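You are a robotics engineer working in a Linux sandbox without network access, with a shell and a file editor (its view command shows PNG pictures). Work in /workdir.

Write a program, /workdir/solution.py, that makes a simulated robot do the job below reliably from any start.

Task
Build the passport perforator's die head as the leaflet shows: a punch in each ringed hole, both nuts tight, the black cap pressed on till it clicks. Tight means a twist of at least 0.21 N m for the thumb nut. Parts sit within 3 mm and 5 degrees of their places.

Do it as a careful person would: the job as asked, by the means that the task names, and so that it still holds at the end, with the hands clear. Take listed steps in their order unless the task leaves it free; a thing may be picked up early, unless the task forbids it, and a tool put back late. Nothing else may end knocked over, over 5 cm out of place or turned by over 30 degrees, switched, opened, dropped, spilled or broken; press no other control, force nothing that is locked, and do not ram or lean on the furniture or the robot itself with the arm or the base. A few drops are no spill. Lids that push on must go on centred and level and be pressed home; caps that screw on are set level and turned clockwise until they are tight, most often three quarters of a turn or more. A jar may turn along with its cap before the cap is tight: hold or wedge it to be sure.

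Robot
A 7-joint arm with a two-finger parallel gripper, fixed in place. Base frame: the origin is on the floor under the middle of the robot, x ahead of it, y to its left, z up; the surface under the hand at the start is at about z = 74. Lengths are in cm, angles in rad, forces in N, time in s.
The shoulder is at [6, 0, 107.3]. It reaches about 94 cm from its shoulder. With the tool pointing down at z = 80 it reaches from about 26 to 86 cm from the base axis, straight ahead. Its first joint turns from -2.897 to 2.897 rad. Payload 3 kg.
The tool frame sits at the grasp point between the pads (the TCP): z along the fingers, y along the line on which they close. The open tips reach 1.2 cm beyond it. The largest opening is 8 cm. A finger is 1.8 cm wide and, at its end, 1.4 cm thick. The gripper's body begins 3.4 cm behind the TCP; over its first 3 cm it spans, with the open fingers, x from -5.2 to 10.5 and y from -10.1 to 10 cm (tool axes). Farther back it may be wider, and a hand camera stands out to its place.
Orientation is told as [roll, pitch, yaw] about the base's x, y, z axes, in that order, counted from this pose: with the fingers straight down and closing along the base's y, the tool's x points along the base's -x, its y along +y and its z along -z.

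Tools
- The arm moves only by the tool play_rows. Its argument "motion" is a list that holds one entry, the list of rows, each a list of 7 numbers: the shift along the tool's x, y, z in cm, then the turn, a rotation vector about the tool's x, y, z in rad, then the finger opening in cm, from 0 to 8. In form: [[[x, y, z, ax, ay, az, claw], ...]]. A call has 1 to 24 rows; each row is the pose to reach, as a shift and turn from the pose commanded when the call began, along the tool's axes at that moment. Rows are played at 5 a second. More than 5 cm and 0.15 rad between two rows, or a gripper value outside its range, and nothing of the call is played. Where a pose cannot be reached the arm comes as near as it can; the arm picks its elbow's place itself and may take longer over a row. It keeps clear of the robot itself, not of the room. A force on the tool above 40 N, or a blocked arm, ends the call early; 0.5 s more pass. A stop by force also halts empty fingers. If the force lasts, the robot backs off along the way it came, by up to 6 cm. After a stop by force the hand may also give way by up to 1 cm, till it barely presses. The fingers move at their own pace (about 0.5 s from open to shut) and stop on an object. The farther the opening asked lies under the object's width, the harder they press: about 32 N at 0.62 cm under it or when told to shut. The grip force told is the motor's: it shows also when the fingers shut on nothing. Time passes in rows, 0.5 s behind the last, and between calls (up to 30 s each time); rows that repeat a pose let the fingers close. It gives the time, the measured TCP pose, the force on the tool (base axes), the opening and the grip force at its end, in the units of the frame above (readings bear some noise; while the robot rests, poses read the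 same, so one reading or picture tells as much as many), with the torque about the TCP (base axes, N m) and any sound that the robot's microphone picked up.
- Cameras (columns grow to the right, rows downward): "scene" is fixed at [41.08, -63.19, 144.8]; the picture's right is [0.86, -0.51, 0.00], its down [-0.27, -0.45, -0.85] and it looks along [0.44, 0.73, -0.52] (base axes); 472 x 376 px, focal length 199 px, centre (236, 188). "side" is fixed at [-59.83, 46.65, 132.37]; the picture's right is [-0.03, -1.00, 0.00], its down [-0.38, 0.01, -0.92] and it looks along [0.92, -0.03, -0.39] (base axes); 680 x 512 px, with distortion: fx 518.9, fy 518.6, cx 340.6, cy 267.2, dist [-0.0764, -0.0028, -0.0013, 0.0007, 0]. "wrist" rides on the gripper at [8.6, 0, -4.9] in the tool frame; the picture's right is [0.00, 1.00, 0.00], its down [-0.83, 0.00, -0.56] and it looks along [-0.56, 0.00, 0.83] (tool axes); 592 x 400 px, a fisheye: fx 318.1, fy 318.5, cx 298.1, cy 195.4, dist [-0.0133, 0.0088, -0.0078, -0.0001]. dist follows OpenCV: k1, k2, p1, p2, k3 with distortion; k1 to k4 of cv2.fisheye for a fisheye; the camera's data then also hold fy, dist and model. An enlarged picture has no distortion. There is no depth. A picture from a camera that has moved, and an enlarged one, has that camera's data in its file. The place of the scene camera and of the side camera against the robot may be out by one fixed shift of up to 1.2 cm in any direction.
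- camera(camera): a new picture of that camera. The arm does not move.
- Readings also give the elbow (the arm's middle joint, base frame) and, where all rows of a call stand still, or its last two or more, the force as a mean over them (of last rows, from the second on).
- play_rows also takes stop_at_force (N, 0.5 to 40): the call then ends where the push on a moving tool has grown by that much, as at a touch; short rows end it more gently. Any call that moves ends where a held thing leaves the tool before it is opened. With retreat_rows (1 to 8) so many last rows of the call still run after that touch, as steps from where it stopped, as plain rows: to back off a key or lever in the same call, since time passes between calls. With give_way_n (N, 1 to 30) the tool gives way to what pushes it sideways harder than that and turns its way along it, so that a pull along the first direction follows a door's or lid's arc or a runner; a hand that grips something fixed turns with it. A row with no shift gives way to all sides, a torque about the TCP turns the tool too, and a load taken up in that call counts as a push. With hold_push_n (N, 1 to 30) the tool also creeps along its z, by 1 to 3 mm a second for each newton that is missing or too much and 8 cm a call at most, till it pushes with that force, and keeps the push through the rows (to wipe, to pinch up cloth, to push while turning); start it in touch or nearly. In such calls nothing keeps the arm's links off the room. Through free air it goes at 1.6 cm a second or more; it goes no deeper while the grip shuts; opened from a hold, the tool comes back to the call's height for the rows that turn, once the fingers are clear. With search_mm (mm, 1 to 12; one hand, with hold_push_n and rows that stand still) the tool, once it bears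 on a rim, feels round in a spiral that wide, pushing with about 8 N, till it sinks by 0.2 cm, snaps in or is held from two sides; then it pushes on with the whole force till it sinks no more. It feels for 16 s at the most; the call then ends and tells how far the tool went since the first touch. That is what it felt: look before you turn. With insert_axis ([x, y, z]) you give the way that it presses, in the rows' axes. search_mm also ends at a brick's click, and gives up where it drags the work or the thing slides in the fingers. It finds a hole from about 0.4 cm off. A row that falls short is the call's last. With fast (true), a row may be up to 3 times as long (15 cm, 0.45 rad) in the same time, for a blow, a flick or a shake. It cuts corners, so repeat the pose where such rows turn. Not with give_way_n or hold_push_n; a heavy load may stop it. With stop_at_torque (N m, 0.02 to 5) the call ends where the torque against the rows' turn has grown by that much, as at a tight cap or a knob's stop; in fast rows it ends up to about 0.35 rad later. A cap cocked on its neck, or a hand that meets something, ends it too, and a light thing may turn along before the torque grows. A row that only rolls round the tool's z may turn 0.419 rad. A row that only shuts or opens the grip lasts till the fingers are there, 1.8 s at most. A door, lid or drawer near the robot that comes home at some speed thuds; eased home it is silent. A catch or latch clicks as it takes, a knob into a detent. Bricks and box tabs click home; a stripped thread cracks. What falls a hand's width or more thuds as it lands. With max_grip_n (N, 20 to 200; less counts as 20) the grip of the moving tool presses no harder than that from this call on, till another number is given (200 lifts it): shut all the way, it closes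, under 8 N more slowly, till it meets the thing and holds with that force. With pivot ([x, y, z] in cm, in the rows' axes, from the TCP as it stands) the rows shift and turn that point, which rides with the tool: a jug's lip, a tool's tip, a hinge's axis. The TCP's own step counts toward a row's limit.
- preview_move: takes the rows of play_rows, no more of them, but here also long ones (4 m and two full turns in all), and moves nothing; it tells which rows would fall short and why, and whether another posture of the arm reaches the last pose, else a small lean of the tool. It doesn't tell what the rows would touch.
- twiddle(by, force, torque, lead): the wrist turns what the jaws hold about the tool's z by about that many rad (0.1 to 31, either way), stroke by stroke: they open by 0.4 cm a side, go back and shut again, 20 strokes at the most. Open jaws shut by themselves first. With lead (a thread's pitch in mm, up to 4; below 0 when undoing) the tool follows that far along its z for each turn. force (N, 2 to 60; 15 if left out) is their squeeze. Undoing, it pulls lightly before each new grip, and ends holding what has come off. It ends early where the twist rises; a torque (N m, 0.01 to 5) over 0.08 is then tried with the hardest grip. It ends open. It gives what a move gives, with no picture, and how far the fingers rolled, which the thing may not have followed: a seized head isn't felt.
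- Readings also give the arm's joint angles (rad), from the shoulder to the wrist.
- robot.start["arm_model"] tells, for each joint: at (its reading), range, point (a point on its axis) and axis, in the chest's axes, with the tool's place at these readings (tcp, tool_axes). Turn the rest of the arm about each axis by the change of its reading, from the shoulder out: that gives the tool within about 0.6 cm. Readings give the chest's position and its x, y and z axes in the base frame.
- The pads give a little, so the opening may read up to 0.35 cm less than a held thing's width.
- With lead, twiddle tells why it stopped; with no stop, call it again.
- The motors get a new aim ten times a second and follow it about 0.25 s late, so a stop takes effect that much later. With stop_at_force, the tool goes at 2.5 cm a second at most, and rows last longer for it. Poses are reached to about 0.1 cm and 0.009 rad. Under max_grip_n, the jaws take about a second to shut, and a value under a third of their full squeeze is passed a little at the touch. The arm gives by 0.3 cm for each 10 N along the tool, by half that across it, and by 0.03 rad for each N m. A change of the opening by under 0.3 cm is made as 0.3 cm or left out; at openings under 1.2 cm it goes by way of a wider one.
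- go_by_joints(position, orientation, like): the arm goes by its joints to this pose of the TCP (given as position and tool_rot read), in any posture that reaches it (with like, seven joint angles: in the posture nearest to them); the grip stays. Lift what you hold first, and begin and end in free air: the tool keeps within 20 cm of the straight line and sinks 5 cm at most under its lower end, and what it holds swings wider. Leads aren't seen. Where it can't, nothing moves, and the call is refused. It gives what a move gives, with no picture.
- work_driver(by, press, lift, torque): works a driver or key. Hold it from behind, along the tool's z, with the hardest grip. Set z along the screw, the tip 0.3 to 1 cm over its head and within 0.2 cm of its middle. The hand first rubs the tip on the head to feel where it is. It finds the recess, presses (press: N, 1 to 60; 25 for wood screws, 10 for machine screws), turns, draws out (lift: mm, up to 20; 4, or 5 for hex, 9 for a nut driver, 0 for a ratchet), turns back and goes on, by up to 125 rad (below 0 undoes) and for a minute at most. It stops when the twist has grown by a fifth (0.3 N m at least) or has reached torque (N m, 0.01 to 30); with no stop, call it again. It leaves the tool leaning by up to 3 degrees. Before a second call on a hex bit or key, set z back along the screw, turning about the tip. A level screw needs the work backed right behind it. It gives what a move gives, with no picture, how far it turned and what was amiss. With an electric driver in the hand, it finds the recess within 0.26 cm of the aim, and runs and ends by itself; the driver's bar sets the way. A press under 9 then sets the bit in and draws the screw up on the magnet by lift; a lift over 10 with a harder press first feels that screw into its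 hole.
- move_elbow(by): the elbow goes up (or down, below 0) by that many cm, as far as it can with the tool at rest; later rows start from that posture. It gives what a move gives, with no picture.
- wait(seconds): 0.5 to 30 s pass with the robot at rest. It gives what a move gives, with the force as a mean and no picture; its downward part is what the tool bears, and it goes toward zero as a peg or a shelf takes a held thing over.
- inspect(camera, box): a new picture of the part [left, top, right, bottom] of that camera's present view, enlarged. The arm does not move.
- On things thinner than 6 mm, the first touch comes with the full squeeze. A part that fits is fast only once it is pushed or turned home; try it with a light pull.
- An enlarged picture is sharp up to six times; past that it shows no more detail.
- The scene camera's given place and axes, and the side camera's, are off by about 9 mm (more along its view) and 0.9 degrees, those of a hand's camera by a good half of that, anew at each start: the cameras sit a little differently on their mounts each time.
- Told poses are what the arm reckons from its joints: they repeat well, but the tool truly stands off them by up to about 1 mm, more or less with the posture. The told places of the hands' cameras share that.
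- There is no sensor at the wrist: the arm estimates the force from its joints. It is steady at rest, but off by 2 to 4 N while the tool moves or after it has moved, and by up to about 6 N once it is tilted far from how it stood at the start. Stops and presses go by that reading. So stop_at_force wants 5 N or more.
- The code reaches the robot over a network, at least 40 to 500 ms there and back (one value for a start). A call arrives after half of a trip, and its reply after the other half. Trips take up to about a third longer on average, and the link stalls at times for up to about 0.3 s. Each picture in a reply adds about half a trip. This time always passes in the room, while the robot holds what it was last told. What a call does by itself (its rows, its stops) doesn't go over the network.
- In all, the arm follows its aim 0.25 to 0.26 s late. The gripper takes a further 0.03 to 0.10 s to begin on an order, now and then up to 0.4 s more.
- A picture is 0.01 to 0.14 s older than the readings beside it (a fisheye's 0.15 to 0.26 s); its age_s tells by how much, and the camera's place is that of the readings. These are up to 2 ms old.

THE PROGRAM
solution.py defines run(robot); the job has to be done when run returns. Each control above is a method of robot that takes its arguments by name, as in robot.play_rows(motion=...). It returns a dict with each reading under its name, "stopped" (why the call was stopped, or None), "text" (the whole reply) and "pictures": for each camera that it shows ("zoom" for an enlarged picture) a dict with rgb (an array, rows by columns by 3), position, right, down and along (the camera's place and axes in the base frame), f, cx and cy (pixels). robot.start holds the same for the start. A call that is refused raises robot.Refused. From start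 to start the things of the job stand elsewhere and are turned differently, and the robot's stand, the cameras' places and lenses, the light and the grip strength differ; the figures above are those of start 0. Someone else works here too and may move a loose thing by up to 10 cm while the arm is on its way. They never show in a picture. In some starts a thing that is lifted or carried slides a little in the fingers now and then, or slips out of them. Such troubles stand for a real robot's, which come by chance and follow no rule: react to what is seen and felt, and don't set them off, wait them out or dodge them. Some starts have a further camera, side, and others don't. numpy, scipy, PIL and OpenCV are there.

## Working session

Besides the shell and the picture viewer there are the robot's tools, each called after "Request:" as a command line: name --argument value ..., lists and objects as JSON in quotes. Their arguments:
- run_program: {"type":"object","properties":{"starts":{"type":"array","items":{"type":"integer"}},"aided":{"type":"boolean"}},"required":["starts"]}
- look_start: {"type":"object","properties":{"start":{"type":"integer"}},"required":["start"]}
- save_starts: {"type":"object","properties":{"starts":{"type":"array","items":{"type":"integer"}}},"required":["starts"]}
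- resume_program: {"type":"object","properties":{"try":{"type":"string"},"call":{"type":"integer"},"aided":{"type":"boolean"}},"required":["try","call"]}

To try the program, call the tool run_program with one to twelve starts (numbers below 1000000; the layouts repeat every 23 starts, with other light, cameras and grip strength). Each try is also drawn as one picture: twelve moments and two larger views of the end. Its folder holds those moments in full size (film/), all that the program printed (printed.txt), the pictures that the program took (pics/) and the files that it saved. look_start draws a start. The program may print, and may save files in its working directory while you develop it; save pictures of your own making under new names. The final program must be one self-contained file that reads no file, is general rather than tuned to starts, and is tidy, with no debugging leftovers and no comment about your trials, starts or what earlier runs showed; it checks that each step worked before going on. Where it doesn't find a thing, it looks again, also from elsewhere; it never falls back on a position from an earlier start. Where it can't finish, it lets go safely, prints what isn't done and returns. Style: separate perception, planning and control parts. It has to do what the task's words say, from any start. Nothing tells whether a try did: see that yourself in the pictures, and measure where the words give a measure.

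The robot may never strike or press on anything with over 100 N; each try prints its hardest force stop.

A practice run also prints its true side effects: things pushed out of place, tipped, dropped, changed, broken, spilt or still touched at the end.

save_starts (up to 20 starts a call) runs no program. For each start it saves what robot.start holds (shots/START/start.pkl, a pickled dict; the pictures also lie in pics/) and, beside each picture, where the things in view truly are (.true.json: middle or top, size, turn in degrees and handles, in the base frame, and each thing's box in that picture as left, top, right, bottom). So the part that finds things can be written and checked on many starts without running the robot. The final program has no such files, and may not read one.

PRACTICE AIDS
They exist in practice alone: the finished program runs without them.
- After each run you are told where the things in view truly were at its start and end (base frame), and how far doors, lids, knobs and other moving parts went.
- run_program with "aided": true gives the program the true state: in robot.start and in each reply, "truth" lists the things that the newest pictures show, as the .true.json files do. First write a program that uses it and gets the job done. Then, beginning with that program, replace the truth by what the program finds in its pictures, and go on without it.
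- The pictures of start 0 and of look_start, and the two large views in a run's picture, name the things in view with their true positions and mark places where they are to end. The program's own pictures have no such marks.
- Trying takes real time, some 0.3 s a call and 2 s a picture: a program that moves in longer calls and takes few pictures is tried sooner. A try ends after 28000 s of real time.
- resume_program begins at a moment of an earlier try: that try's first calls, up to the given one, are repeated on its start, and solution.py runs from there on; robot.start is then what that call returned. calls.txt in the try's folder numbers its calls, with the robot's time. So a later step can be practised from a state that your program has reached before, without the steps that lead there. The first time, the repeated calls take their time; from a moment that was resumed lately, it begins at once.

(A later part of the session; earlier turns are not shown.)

View /workdir/tmp/a.png

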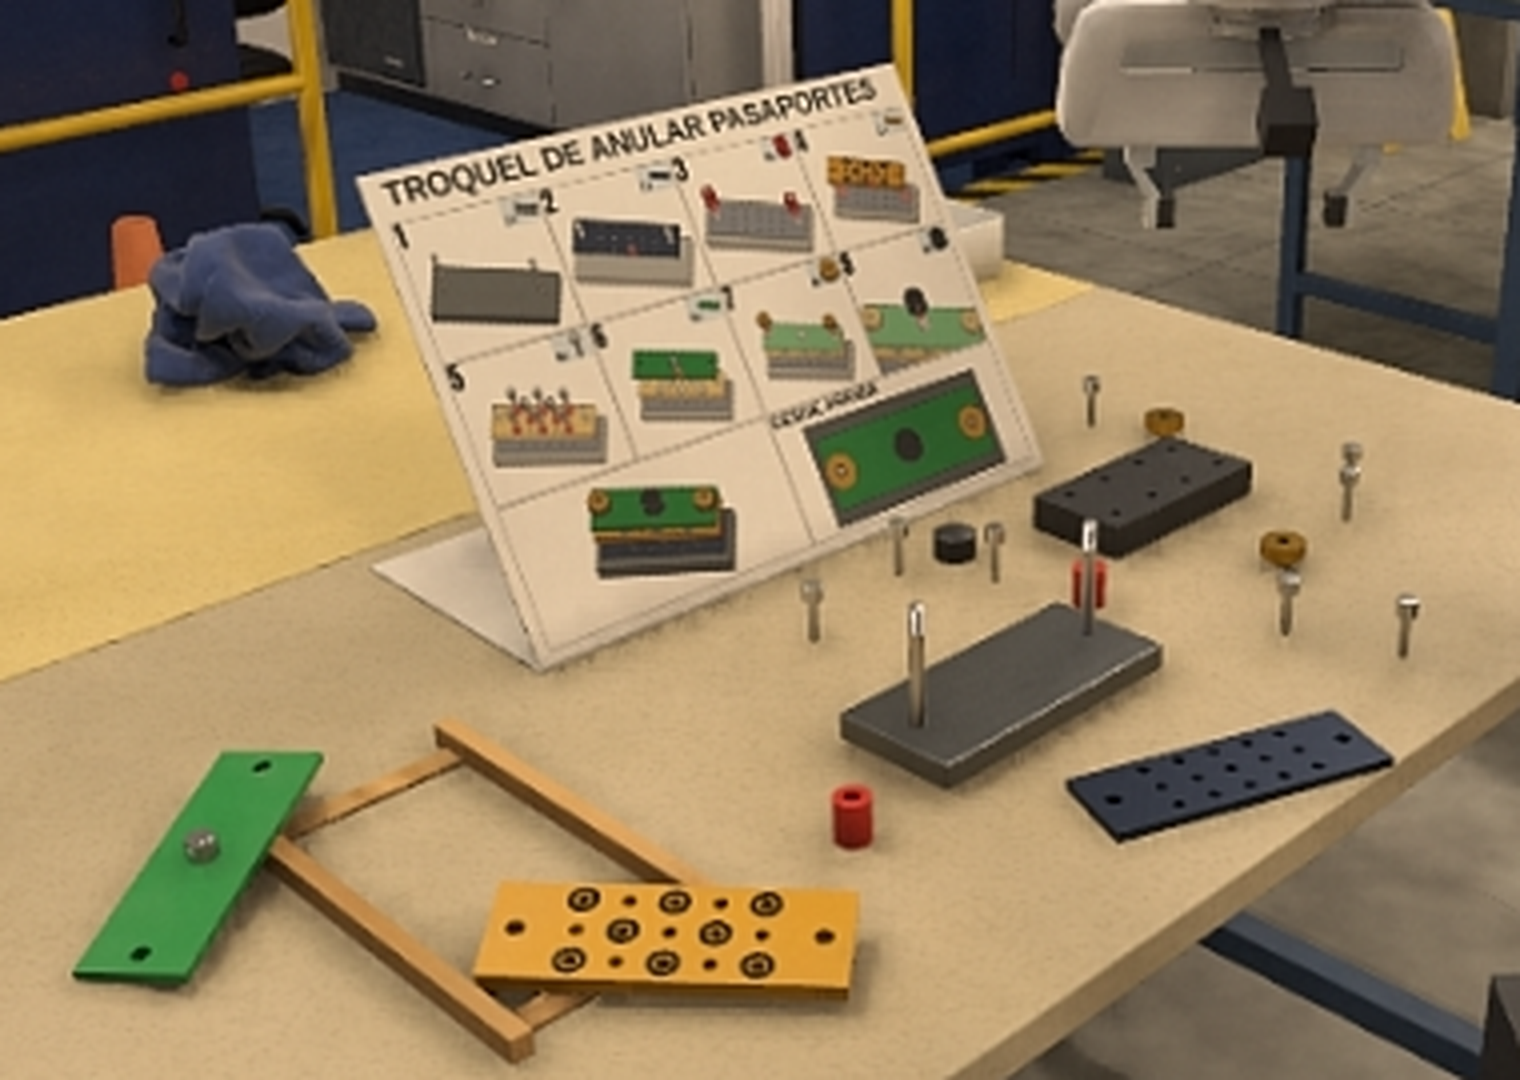

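View /workdir/tmp/b.png

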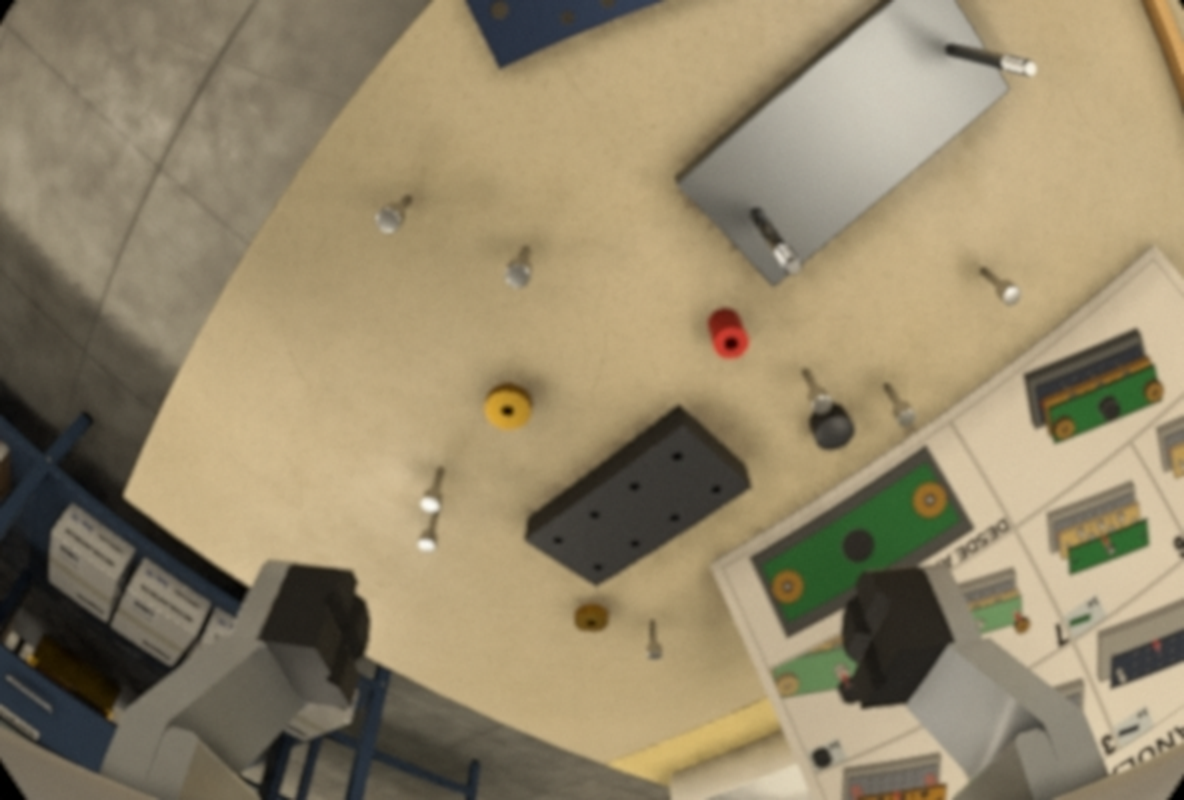

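```bash
cd /workdir; cat > tmp/mont.py <<'E'
import sys
from PIL import Image, ImageDraw
def mont(files,out,cols,scale=1.0,labels=None):
    ims=[Image.open(f).convert('RGB') if isinstance(f,str) else f for f in files]
    ims=[i.resize((int(i.width*scale),int(i.height*scale)),Image.LANCZOS) for i in ims]
    w=max(i.width for i in ims);h=max(i.height for i in ims)
    rows=(len(ims)+cols-1)//cols
    M=Image.new('RGB',(w*cols,h*rows))
    for k,i in enumerate(ims):
        M.paste(i,((k%cols)*w,(k//cols)*h))
        ImageDraw.Draw(M).text(((k%cols)*w+3,(k//cols)*h+3),str(labels[k] if labels else k),fill=(255,255,0))
    M.save(out)
if __name__=='__main__':
    mont(sys.argv[4:],sys.argv[1],int(sys.argv[2]),float(sys.argv[3]),[f.split('/')[-1] for f in sys.argv[4:]])
E
cd tmp; python3 -c "
from mont import *
mont([f'../shots/{s}/pics/000_side.png' for s in range(1,10)],'a.png',3,0.95,list(range(1,10)))
mont([f'../shots/{s}/pics/000_wrist.png' for s in range(1,13)],'b.png',3,1,list(range(1,13)))
"
```

```text
(no output)
```

View /workdir/tmp/a.png

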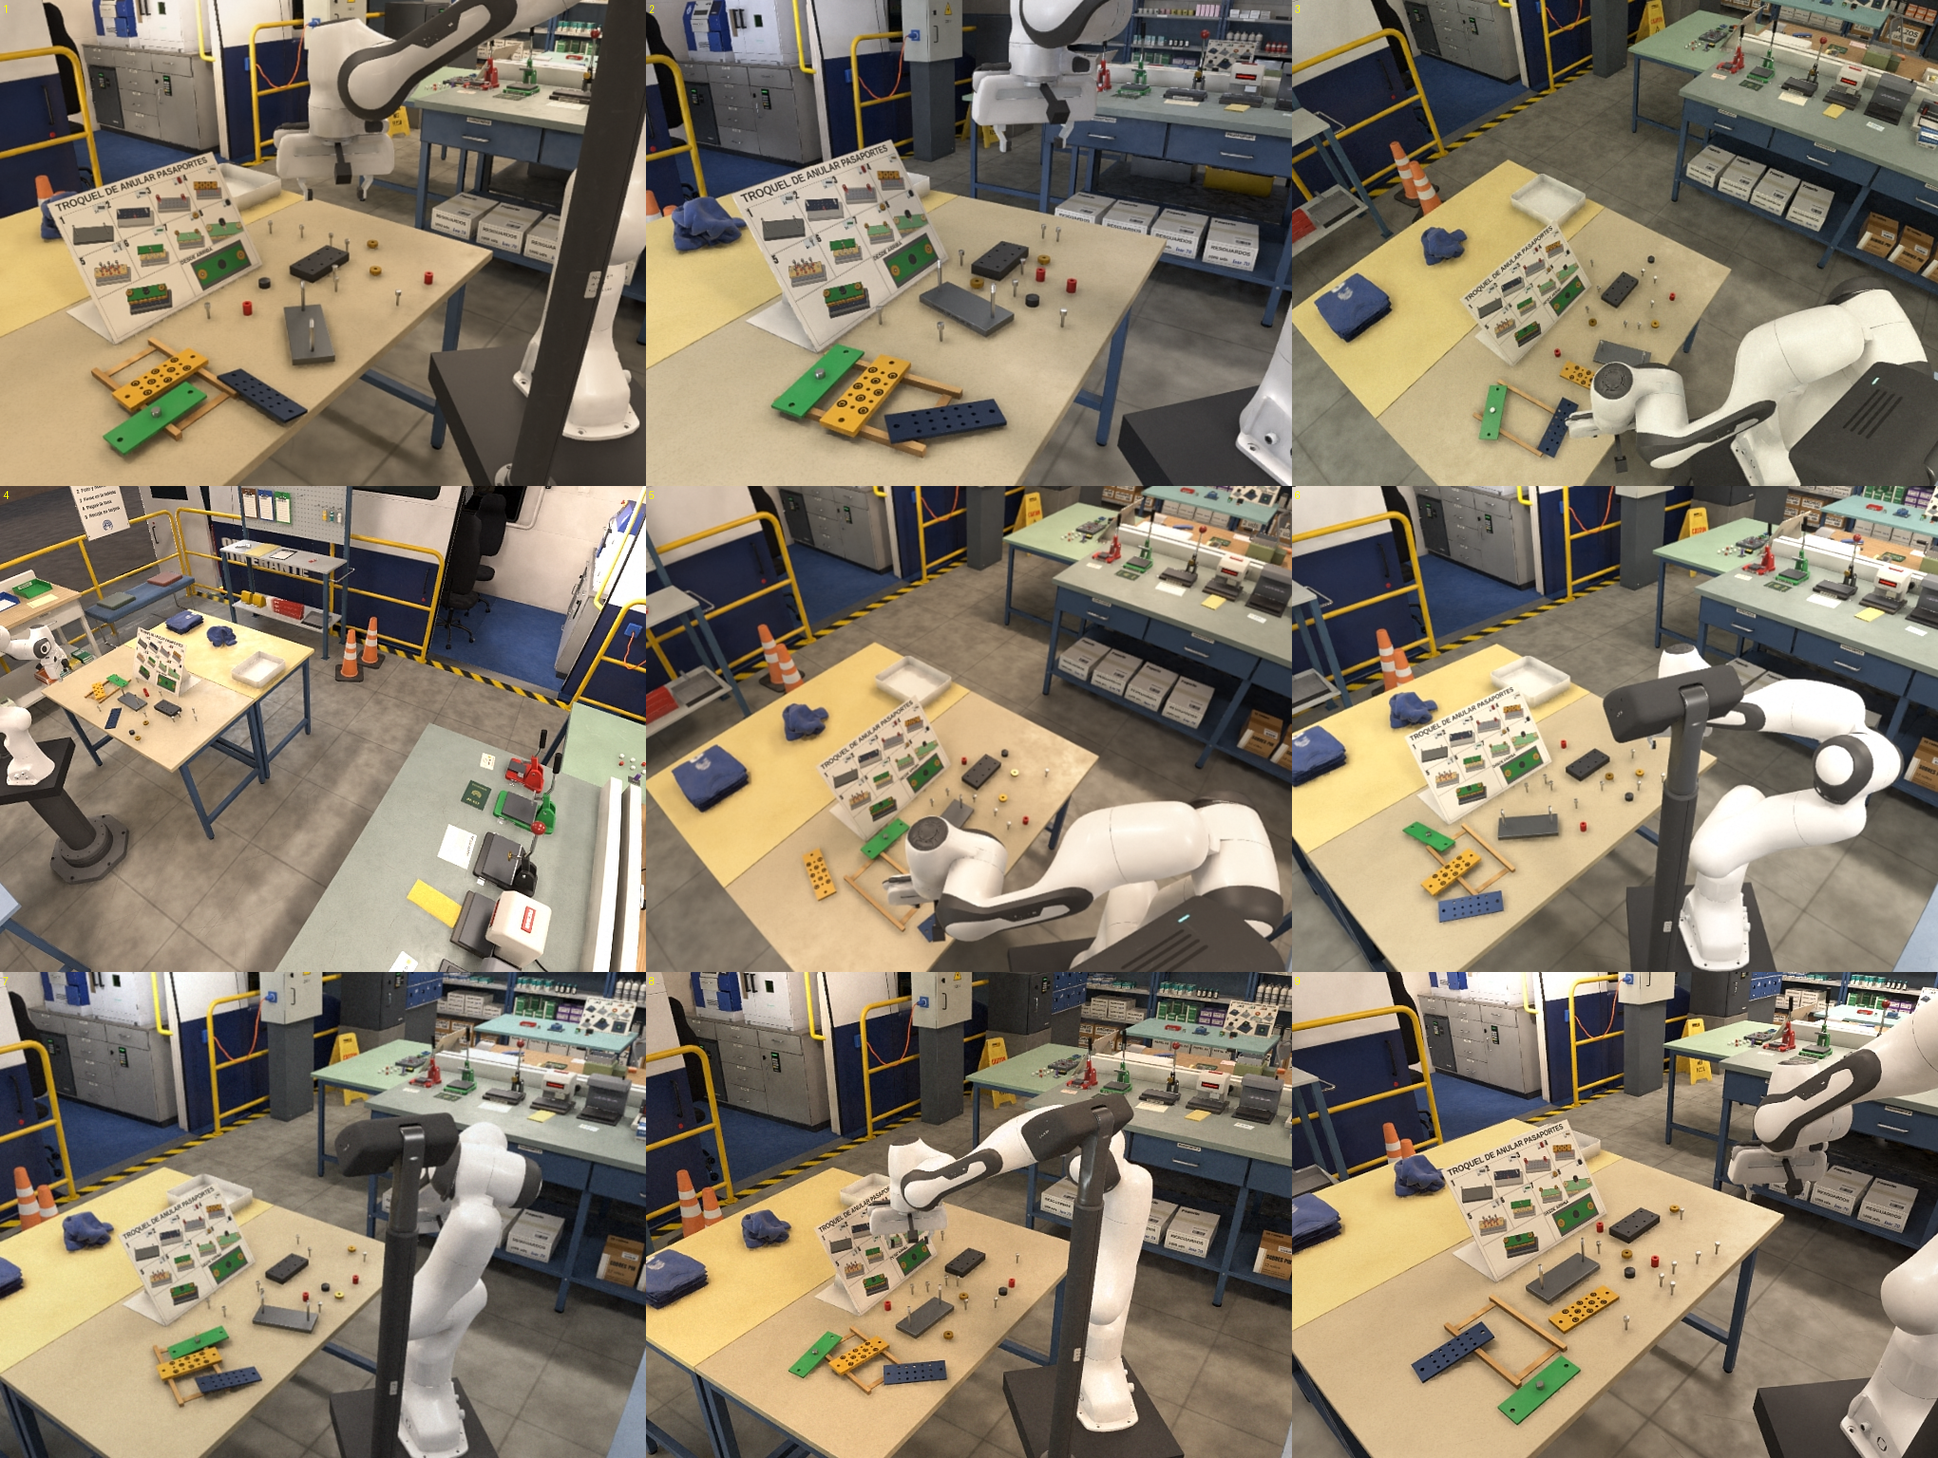

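View /workdir/tmp/b.png

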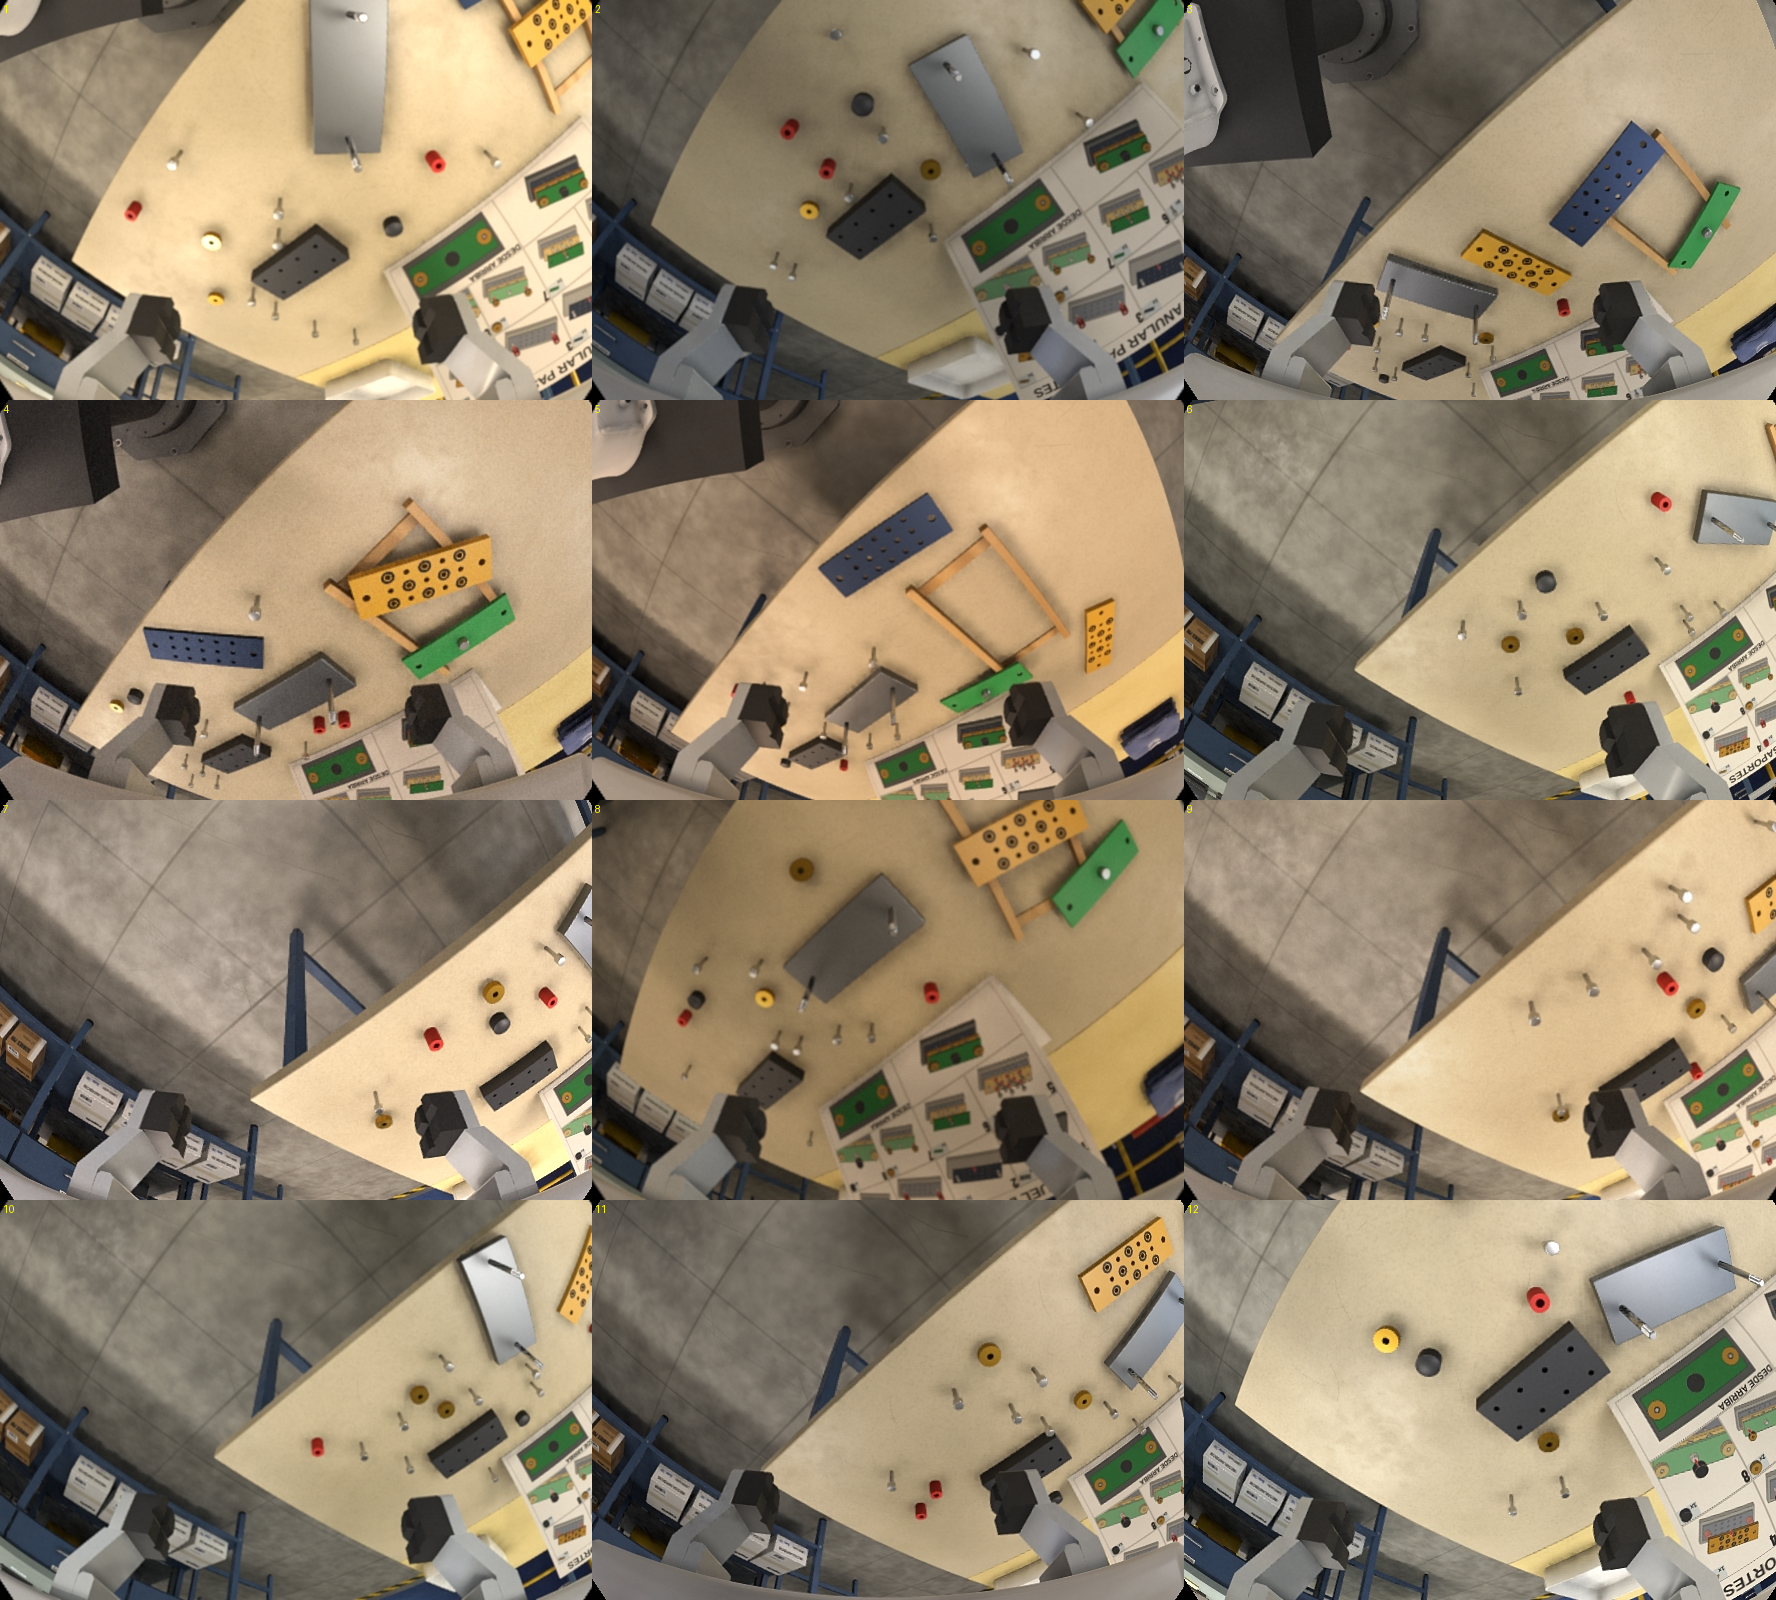

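```bash
cd /workdir; cat > solution.py <<'E'
import numpy as np, time, os, sys, pickle
from scipy.spatial.transform import Rotation as Rot
R0=np.diag([-1.,1,-1])
def rot(rpy): return Rot.from_euler('xyz',rpy).as_matrix()@R0
def show(tag,r):
    print('---',tag, 'wall',round(time.time()-T0,1), list(r['pictures']) if 'pictures' in r else None); print(r['text'])
def run(robot):
    global T0; T0=time.time()
    print(os.getcwd(), os.cpu_count(), sys.version, os.path.exists('/workdir/shots'))
    print([a for a in dir(robot) if not a.startswith('__')])
    print(robot.start.get('truth'))
    r=robot.inspect(camera='side',box=[350,120,480,230]); show('zoom',r)
    print({k:v for k,v in r['pictures']['zoom'].items() if k!='rgb'}, r['pictures']['zoom']['rgb'].shape)
    r=robot.inspect(camera='side',box=[185,170,365,330]); show('zoom',r)
    r=robot.play_rows(motion=[[[0,0,0,0,0,0,0]]*3]); show('close',r)
    print(r.keys())
    r=robot.camera(camera='wrist'); show('cam',r)
    r=robot.inspect(camera='wrist',box=[200,260,400,400]); show('zoom',r)
    print({k:v for k,v in r['pictures']['zoom'].items() if k!='rgb'}, r['pictures']['zoom']['rgb'].shape)
    r=robot.go_by_joints(position=[45,40,100],orientation=[0,0,-0.8]); show('gbj',r)
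    r=robot.inspect(camera='side',box=[280,110,460,240]); show('zoom',r)
    r=robot.go_by_joints(position=[45,40,100],orientation=[0,0,1.57]); show('gbj',r)
    r=robot.inspect(camera='side',box=[280,110,460,240]); show('zoom',r)
    r=robot.go_by_joints(position=[50,48,105],orientation=[0,-0.3,0.9]); show('gbj',r)
    r=robot.camera(camera='wrist'); show('cam',r)
    print({k:v for k,v in r['pictures']['wrist'].items() if k!='rgb'})
    R=rot(r['tool_rot']); print(R, np.array(r['position'])+R@[8.6,0,-4.9])
    r=robot.inspect(camera='wrist',box=[100,100,500,400]); show('zoom',r)
    r=robot.preview_move(motion=[[[-40,0,20,0,0,0,0]]]); show('prev',r); print(r)
    r=robot.wait(seconds=0.5); show('wait',r)
E
```

```text
(no output)
```

Request:
run_program --starts '[0]' --aided true

```text
start 0: the program crashed; ended at 14 s after 11 calls; force stops 0; side effects: none; picture: runs/004_start0/film.png
truly, at the start (base frame, cm): die shoe middle [41.6, 42.2, 78.5], turned 136.0 degrees; die plate middle [33.6, 30.8, 74.3], turned -66.0 degrees; punch holder middle [18.3, 58.4, 75.5], turned 86.0 degrees; backing plate middle [25.2, 81.6, 75.9], turned -8.0 degrees; die punch middle [65.2, 18.5, 75.9], turned 161.0 degrees; die punch middle [49.4, 53.2, 75.9], turned -46.0 degrees; die punch middle [58.1, 48.2, 75.9], turned 131.0 degrees; die punch middle [69.1, 17.6, 75.9], turned 11.0 degrees; die punch middle [49.4, 25.3, 75.9], turned 96.0 degrees; die punch middle [46.3, 18.9, 75.9], turned 146.0 degrees; die punch middle [82.4, 34.1, 75.9], turned 5.0 degrees; die punch middle [57.0, 42.2, 75.9], turned -122.0 degrees; urethane spring middle [28.5, 50.4, 75.2], turned -178.0 degrees; urethane spring middle [53.9, 36.6, 75.2], turned 28.0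 degrees; thumb nut middle [80.7, 28.9, 74.7], turned -3.0 degrees; thumb nut middle [59.2, 23.8, 74.7], turned 130.0 degrees
truly, at the end (base frame, cm): die shoe middle [41.6, 42.2, 78.5], turned 136.0 degrees; die plate middle [33.6, 30.8, 74.3], turned -66.0 degrees; punch holder middle [18.3, 58.4, 75.5], turned 86.0 degrees; backing plate middle [25.2, 81.6, 75.9], turned -8.0 degrees; die punch middle [65.2, 18.5, 75.9], turned 161.0 degrees; die punch middle [49.4, 53.2, 75.9], turned -46.0 degrees; die punch middle [58.1, 48.2, 75.9], turned 131.0 degrees; die punch middle [69.1, 17.6, 75.9], turned 11.0 degrees; die punch middle [49.4, 25.3, 75.9], turned 96.0 degrees; die punch middle [46.3, 18.9, 75.9], turned 146.0 degrees; die punch middle [82.4, 34.1, 75.9], turned 5.0 degrees; die punch middle [57.0, 42.2, 75.9], turned -122.0 degrees; urethane spring middle [28.5, 50.4, 75.2], turned -178.0 degrees; urethane spring middle [53.9, 36.6, 75.2], turned 28.0 degrees; thumb nut middle [80.7, 28.9, 74.7], turned -3.0 degrees; thumb nut middle [59.2, 23.8, 74.7], turned 130.0 degrees
l's z of", 'chest position', 'chest axes', 'truth', 'pictures'])
--- cam wall 3.9 ['wrist']
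taken
--- zoom wall 4.7 ['zoom']
2.42 times; it has an f, cx and cy of its own
{'position': array([ 36.36,  29.46, 106.53]), 'right': array([-1.7e-03,  1.0e+00, -1.0e-04]), 'down': array([0.8268, 0.0014, 0.5625]), 'along': array([ 5.625e-01,  8.000e-04, -8.268e-01]), 'f': 769.0, 'cx': 289.8, 'cy': -86.3, 'age_s': 0.226} (592, 592, 3)
--- gbj wall 6.2 []
time: 6.1
position: [44.99, 39.99, 99.96]
tool_rot: [-0.001, 0.003, -0.8]
ft_force: [1.7, -0.8, 0.2]
wrist_torque: [0.03, 0.11, -0.27]
finger_gap: 0.0
finger_force: 23.8
joint angles: [1.593, 0.162, -0.817, 2.119, 0.154, 0.92, 1.489]
elbow: [11.81, 10.8, 137.57]
chest position: [-0.01, 0.02, 107.3]
chest axes: [[1.0, 0.0001, 0.0], [-0.0001, 1.0, 0.0], [0.0, 0.0, 1.0]]
--- zoom wall 7.1 ['zoom']
3.74 times; it has an f, cx and cy of its own
--- gbj wall 9.4 []
time: 10.6
position: [44.98, 40.03, 99.97]
tool_rot: [0.002, 0.002, 1.569]
ft_force: [1.2, -1.2, 0.6]
wrist_torque: [0.18, 0.19, -0.27]
finger_gap: 0.0
finger_force: 24.0
joint angles: [0.668, 0.113, 0.133, 2.119, -0.019, 0.911, -0.757]
elbow: [14.51, 8.09, 137.81]
chest position: [-0.01, 0.01, 107.3]
chest axes: [[1.0, 0.0, 0.0], [0.0, 1.0, 0.0], [0.0, 0.0, 1.0]]
--- zoom wall 10.1 ['zoom']
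3.74 times; it has an f, cx and cy of its own
--- gbj wall 11.3 []
time: 13.0
position: [49.99, 48.0, 105.0]
tool_rot: [-0.002, -0.298, 0.9]
ft_force: [1.0, -1.3, -0.1]
wrist_torque: [0.16, -0.02, -0.05]
finger_gap: 0.0
finger_force: 23.3
joint angles: [1.141, 0.202, -0.33, 1.967, 0.133, 0.688, -0.164]
elbow: [14.3, 11.6, 136.7]
chest position: [-0.01, 0.01, 107.3]
chest axes: [[1.0, 0.0, 0.0], [0.0, 1.0, 0.0], [0.0, 0.0, 1.0]]
--- cam wall 12.4 ['wrist']
taken
{'position': array([ 43.99,  40.41, 107.06]), 'right': array([-0.7855,  0.6189, -0.0034]), 'down': array([0.3849, 0.4928, 0.7804]), 'along': array([ 0.4846,  0.6117, -0.6252]), 'f': 318.1, 'cx': 298.1, 'cy': 195.4, 'fy': 318.5, 'dist': array([-0.0133,  0.0088, -0.0078, -0.0001]), 'model': 'fisheye', 'age_s': 0.227}
Traceback (most recent call last):
  File "solution.py", line 27, in run
    R=rot(r['tool_rot']); print(R, np.array(r['position'])+R@[8.6,0,-4.9])
          ~^^^^^^^^^^^^
KeyError: 'tool_rot'
```

```bash
cd /workdir; ls runs/004_start0 runs/004_start0/*/; cat runs/004_start0/calls.txt; head -c 5500 runs/004_start0/printed.txt | cut -c1-900; cd tmp; python3 mont.py a.png 3 1 ../runs/004_start0/pics/*zoom.png
```

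```text
runs/004_start0:
calls.txt
film
film.png
pics
printed.txt
solution.py

runs/004_start0/film/:
00_0s.png
01_0s.png
02_6s.png
03_6s.png
04_6s.png
05_6s.png
06_13s.png
07_13s.png
08_13s.png
09_13s.png
10_14s.png
11_14s.png

runs/004_start0/pics/:
000_scene.json
000_scene.png
000_side.json
000_side.png
000_wrist.json
000_wrist.png
001_zoom.json
001_zoom.png
002_zoom.json
002_zoom.png
004_wrist.json
004_wrist.png
005_zoom.json
005_zoom.png
008_zoom.json
008_zoom.png
010_zoom.json
010_zoom.png
013_wrist.json
013_wrist.png
1 0.2 s inspect
2 0.6 s inspect
3 2.6 s play_rows
4 2.9 s camera
5 3.4 s inspect
6 6.1 s go_by_joints
7 6.4 s inspect
8 10.6 s go_by_joints
9 10.9 s inspect
10 13.0 s go_by_joints
11 13.3 s camera
/workdir/runs/004_start0 2 3.13.15 (main, Aug  5 2026, 12:25:43) [GCC 15.3.0] True
['Refused', '_answer', '_n', 'start']
[{'name': 'die shoe', 'centre': [41.6, 42.2, 78.5], 'size': [18.0, 8.0, 9.0], 'yaw': 136.0, 'tilt': 0, 'foot_top_z': [74.0, 83.0]}, {'name': 'die plate', 'centre': [33.6, 30.8, 74.3], 'size': [16.6, 5.6, 0.6], 'yaw': -66.0, 'tilt': 0, 'foot_top_z': [74.0, 74.6]}, {'name': 'punch holder', 'centre': [18.3, 58.4, 75.5], 'size': [16.6, 5.6, 1.0], 'yaw': 86.0, 'tilt': 12, 'foot_top_z': [74.4, 76.6]}, {'name': 'backing plate', 'centre': [25.2, 81.6, 75.9], 'size': [16.6, 5.6, 1.7], 'yaw': -8.0, 'tilt': 7, 'foot_top_z': [74.0, 77.8]}, {'name': 'die punch', 'centre': [65.2, 18.5, 75.9], 'size': [1.3, 1.3, 3.8], 'yaw': 161.0, 'tilt': 0, 'foot_top_z': [74.0, 77.8]}, {'name': 'die punch', 'centre': [49.4, 53.2, 75.9], 'size': [1.3, 1.3, 3.8], 'yaw': -46.0, 'tilt': 0, 'foot_top_z': [74.0, 77.8]}, {'name': 'die punch', 'centre': [58.1, 48.2, 75.9], 'size': [1.3, 1.3, 3.8], 'yaw': 131.0, 'tilt': 0, 'f
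--- zoom wall 1.2 ['zoom']
4.60 times; it has an f, cx and cy of its own
{'position': array([-59.83,  46.65, 132.37]), 'right': array([-0.0307, -0.9995,  0.    ]), 'down': array([-0.3849,  0.0118, -0.9229]), 'along': array([ 0.9225, -0.0283, -0.385 ]), 'f': 2385.2, 'cx': -5.5, 'cy': 684.1, 'age_s': 0.09} (513, 680, 3)
--- zoom wall 2.2 ['zoom']
3.18 times; it has an f, cx and cy of its own
--- close wall 3.1 []
time: 2.6
position: [44.98, 29.48, 101.73]
tool_rot: [0.0, 0.0, 0.0]
ft_force: [0.0, 0.0, 0.0]
mean force: [-0.02, -0.01, 0.0]
wrist_torque: [-0.02, -0.01, 0.0]
finger_gap: 0.0
finger_force: 24.0
joint angles: [0.642, -0.11, 0.005, 2.344, 0.0, 0.908, 0.646]
elbow: [9.8, 2.89, 139.6]
joints allow a turn about the tool's z of: [1.396, -4.189]
chest position: [-0.01, 0.01, 107.3]
chest axes: [[1.0, 0.0, 0.0], [0.0, 1.0, 0.0], [0.0, 0.0, 1.0]]
dict_keys(['stopped', 'text', 'time', 'position', 'tool_rot', 'ft_force', 'mean force', 'wrist_torque', 'finger_gap', 'finger_force', 'joint angles', 'elbow', "joints allow a turn about the tool's z of", 'chest position', 'chest axes', 'truth', 'pictures'])
--- cam wall 3.9 ['wrist']
taken
--- zoom wall 4.7 ['zoom']
2.42 times; it has an f, cx and cy of its own
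{'position': array([ 36.36,  29.46, 106.53]), 'right': array([-1.7e-03,  1.0e+00, -1.0e-04]), 'down': array([0.8268, 0.0014, 0.5625]), 'along': array([ 5.625e-01,  8.000e-04, -8.268e-01]), 'f': 769.0, 'cx': 289.8, 'cy': -86.3, 'age_s': 0.226} (592, 592, 3)
--- gbj wall 6.2 []
time: 6.1
position: [44.99, 39.99, 99.96]
tool_rot: [-0.001, 0.003, -0.8]
ft_force: [1.7, -0.8, 0.2]
wrist_torque: [0.03, 0.11, -0.27]
finger_gap: 0.0
finger_force: 23.8
joint angles: [1.593, 0.162, -0.817, 2.119, 0.154, 0.92, 1.489]
elbow: [11.81, 10.8, 137.57]
chest position: [-0.01, 0.02, 107.3]
chest axes: [[1.0, 0.0001, 0.0], [-0.0001, 1.0, 0.0], [0.0, 0.0, 1.0]]
--- zoom wall 7.1 ['zoom']
3.74 times; it has an f, cx and cy of its own
--- gbj wall 9.4 []
time: 10.6
position: [44.98, 40.03, 99.97]
tool_rot: [0.002, 0.002, 1.569]
ft_force: [1.2, -1.2, 0.6]
wrist_torque: [0.18, 0.19, -0.27]
finger_gap: 0.0
finger_force: 24.0
joint angles: [0.668, 0.113, 0.133, 2.119, -0.019, 0.911, -0.757]
elbow: [14.51, 8.09, 137.81]
chest position: [-0.01, 0.01, 107.3]
chest axes: [[1.0, 0.0, 0.0], [0.0, 1.0, 0.0], [0.0, 0.0, 1.0]]
--- zoom wall 10.1 ['zoom']
3.74 times; it has an f, cx and cy of its own
--- gbj wall 11.3 []
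time: 13.0
position: [49.99, 48.0, 105.0]
tool_rot: [-0.002, -0.298, 0.9]
ft_force: [1.0, -1.3, -0.1]
wrist_torque: [0.16, -0.02, -0.05]
finger_gap: 0.0
finger_force: 23.3
joint angles: [1.141, 0.202, -0.33, 1.967, 0.133, 0.688, -0.164]
elbow: [14.3, 11.6, 136.7]
chest position: [-0.01, 0.01, 107.3]
chest axes: [[1.0, 0.0, 0.0], [0.0, 1.0, 0.0], [0.0, 0.0, 1.0]]
--- cam wall 12.4 ['wrist']
taken
{'position': array([ 43.99,  40.41, 107.06]), 'right': array([-0.7855,  0.6189, -0.0034]), 'down': array([0.3849, 0.4928, 0.7804]), 'along': array([ 0.4846,  0.6117, -0.6252]), 'f': 318.1, 'cx': 298.1, 'cy': 195.4, 'fy': 318.5, 'dist': array([-0.0133,  0.0088, -0.0078, -0.0001]), 'model': 'fisheye', 'age_s': 0.227}
Traceback (most recent call last):
```

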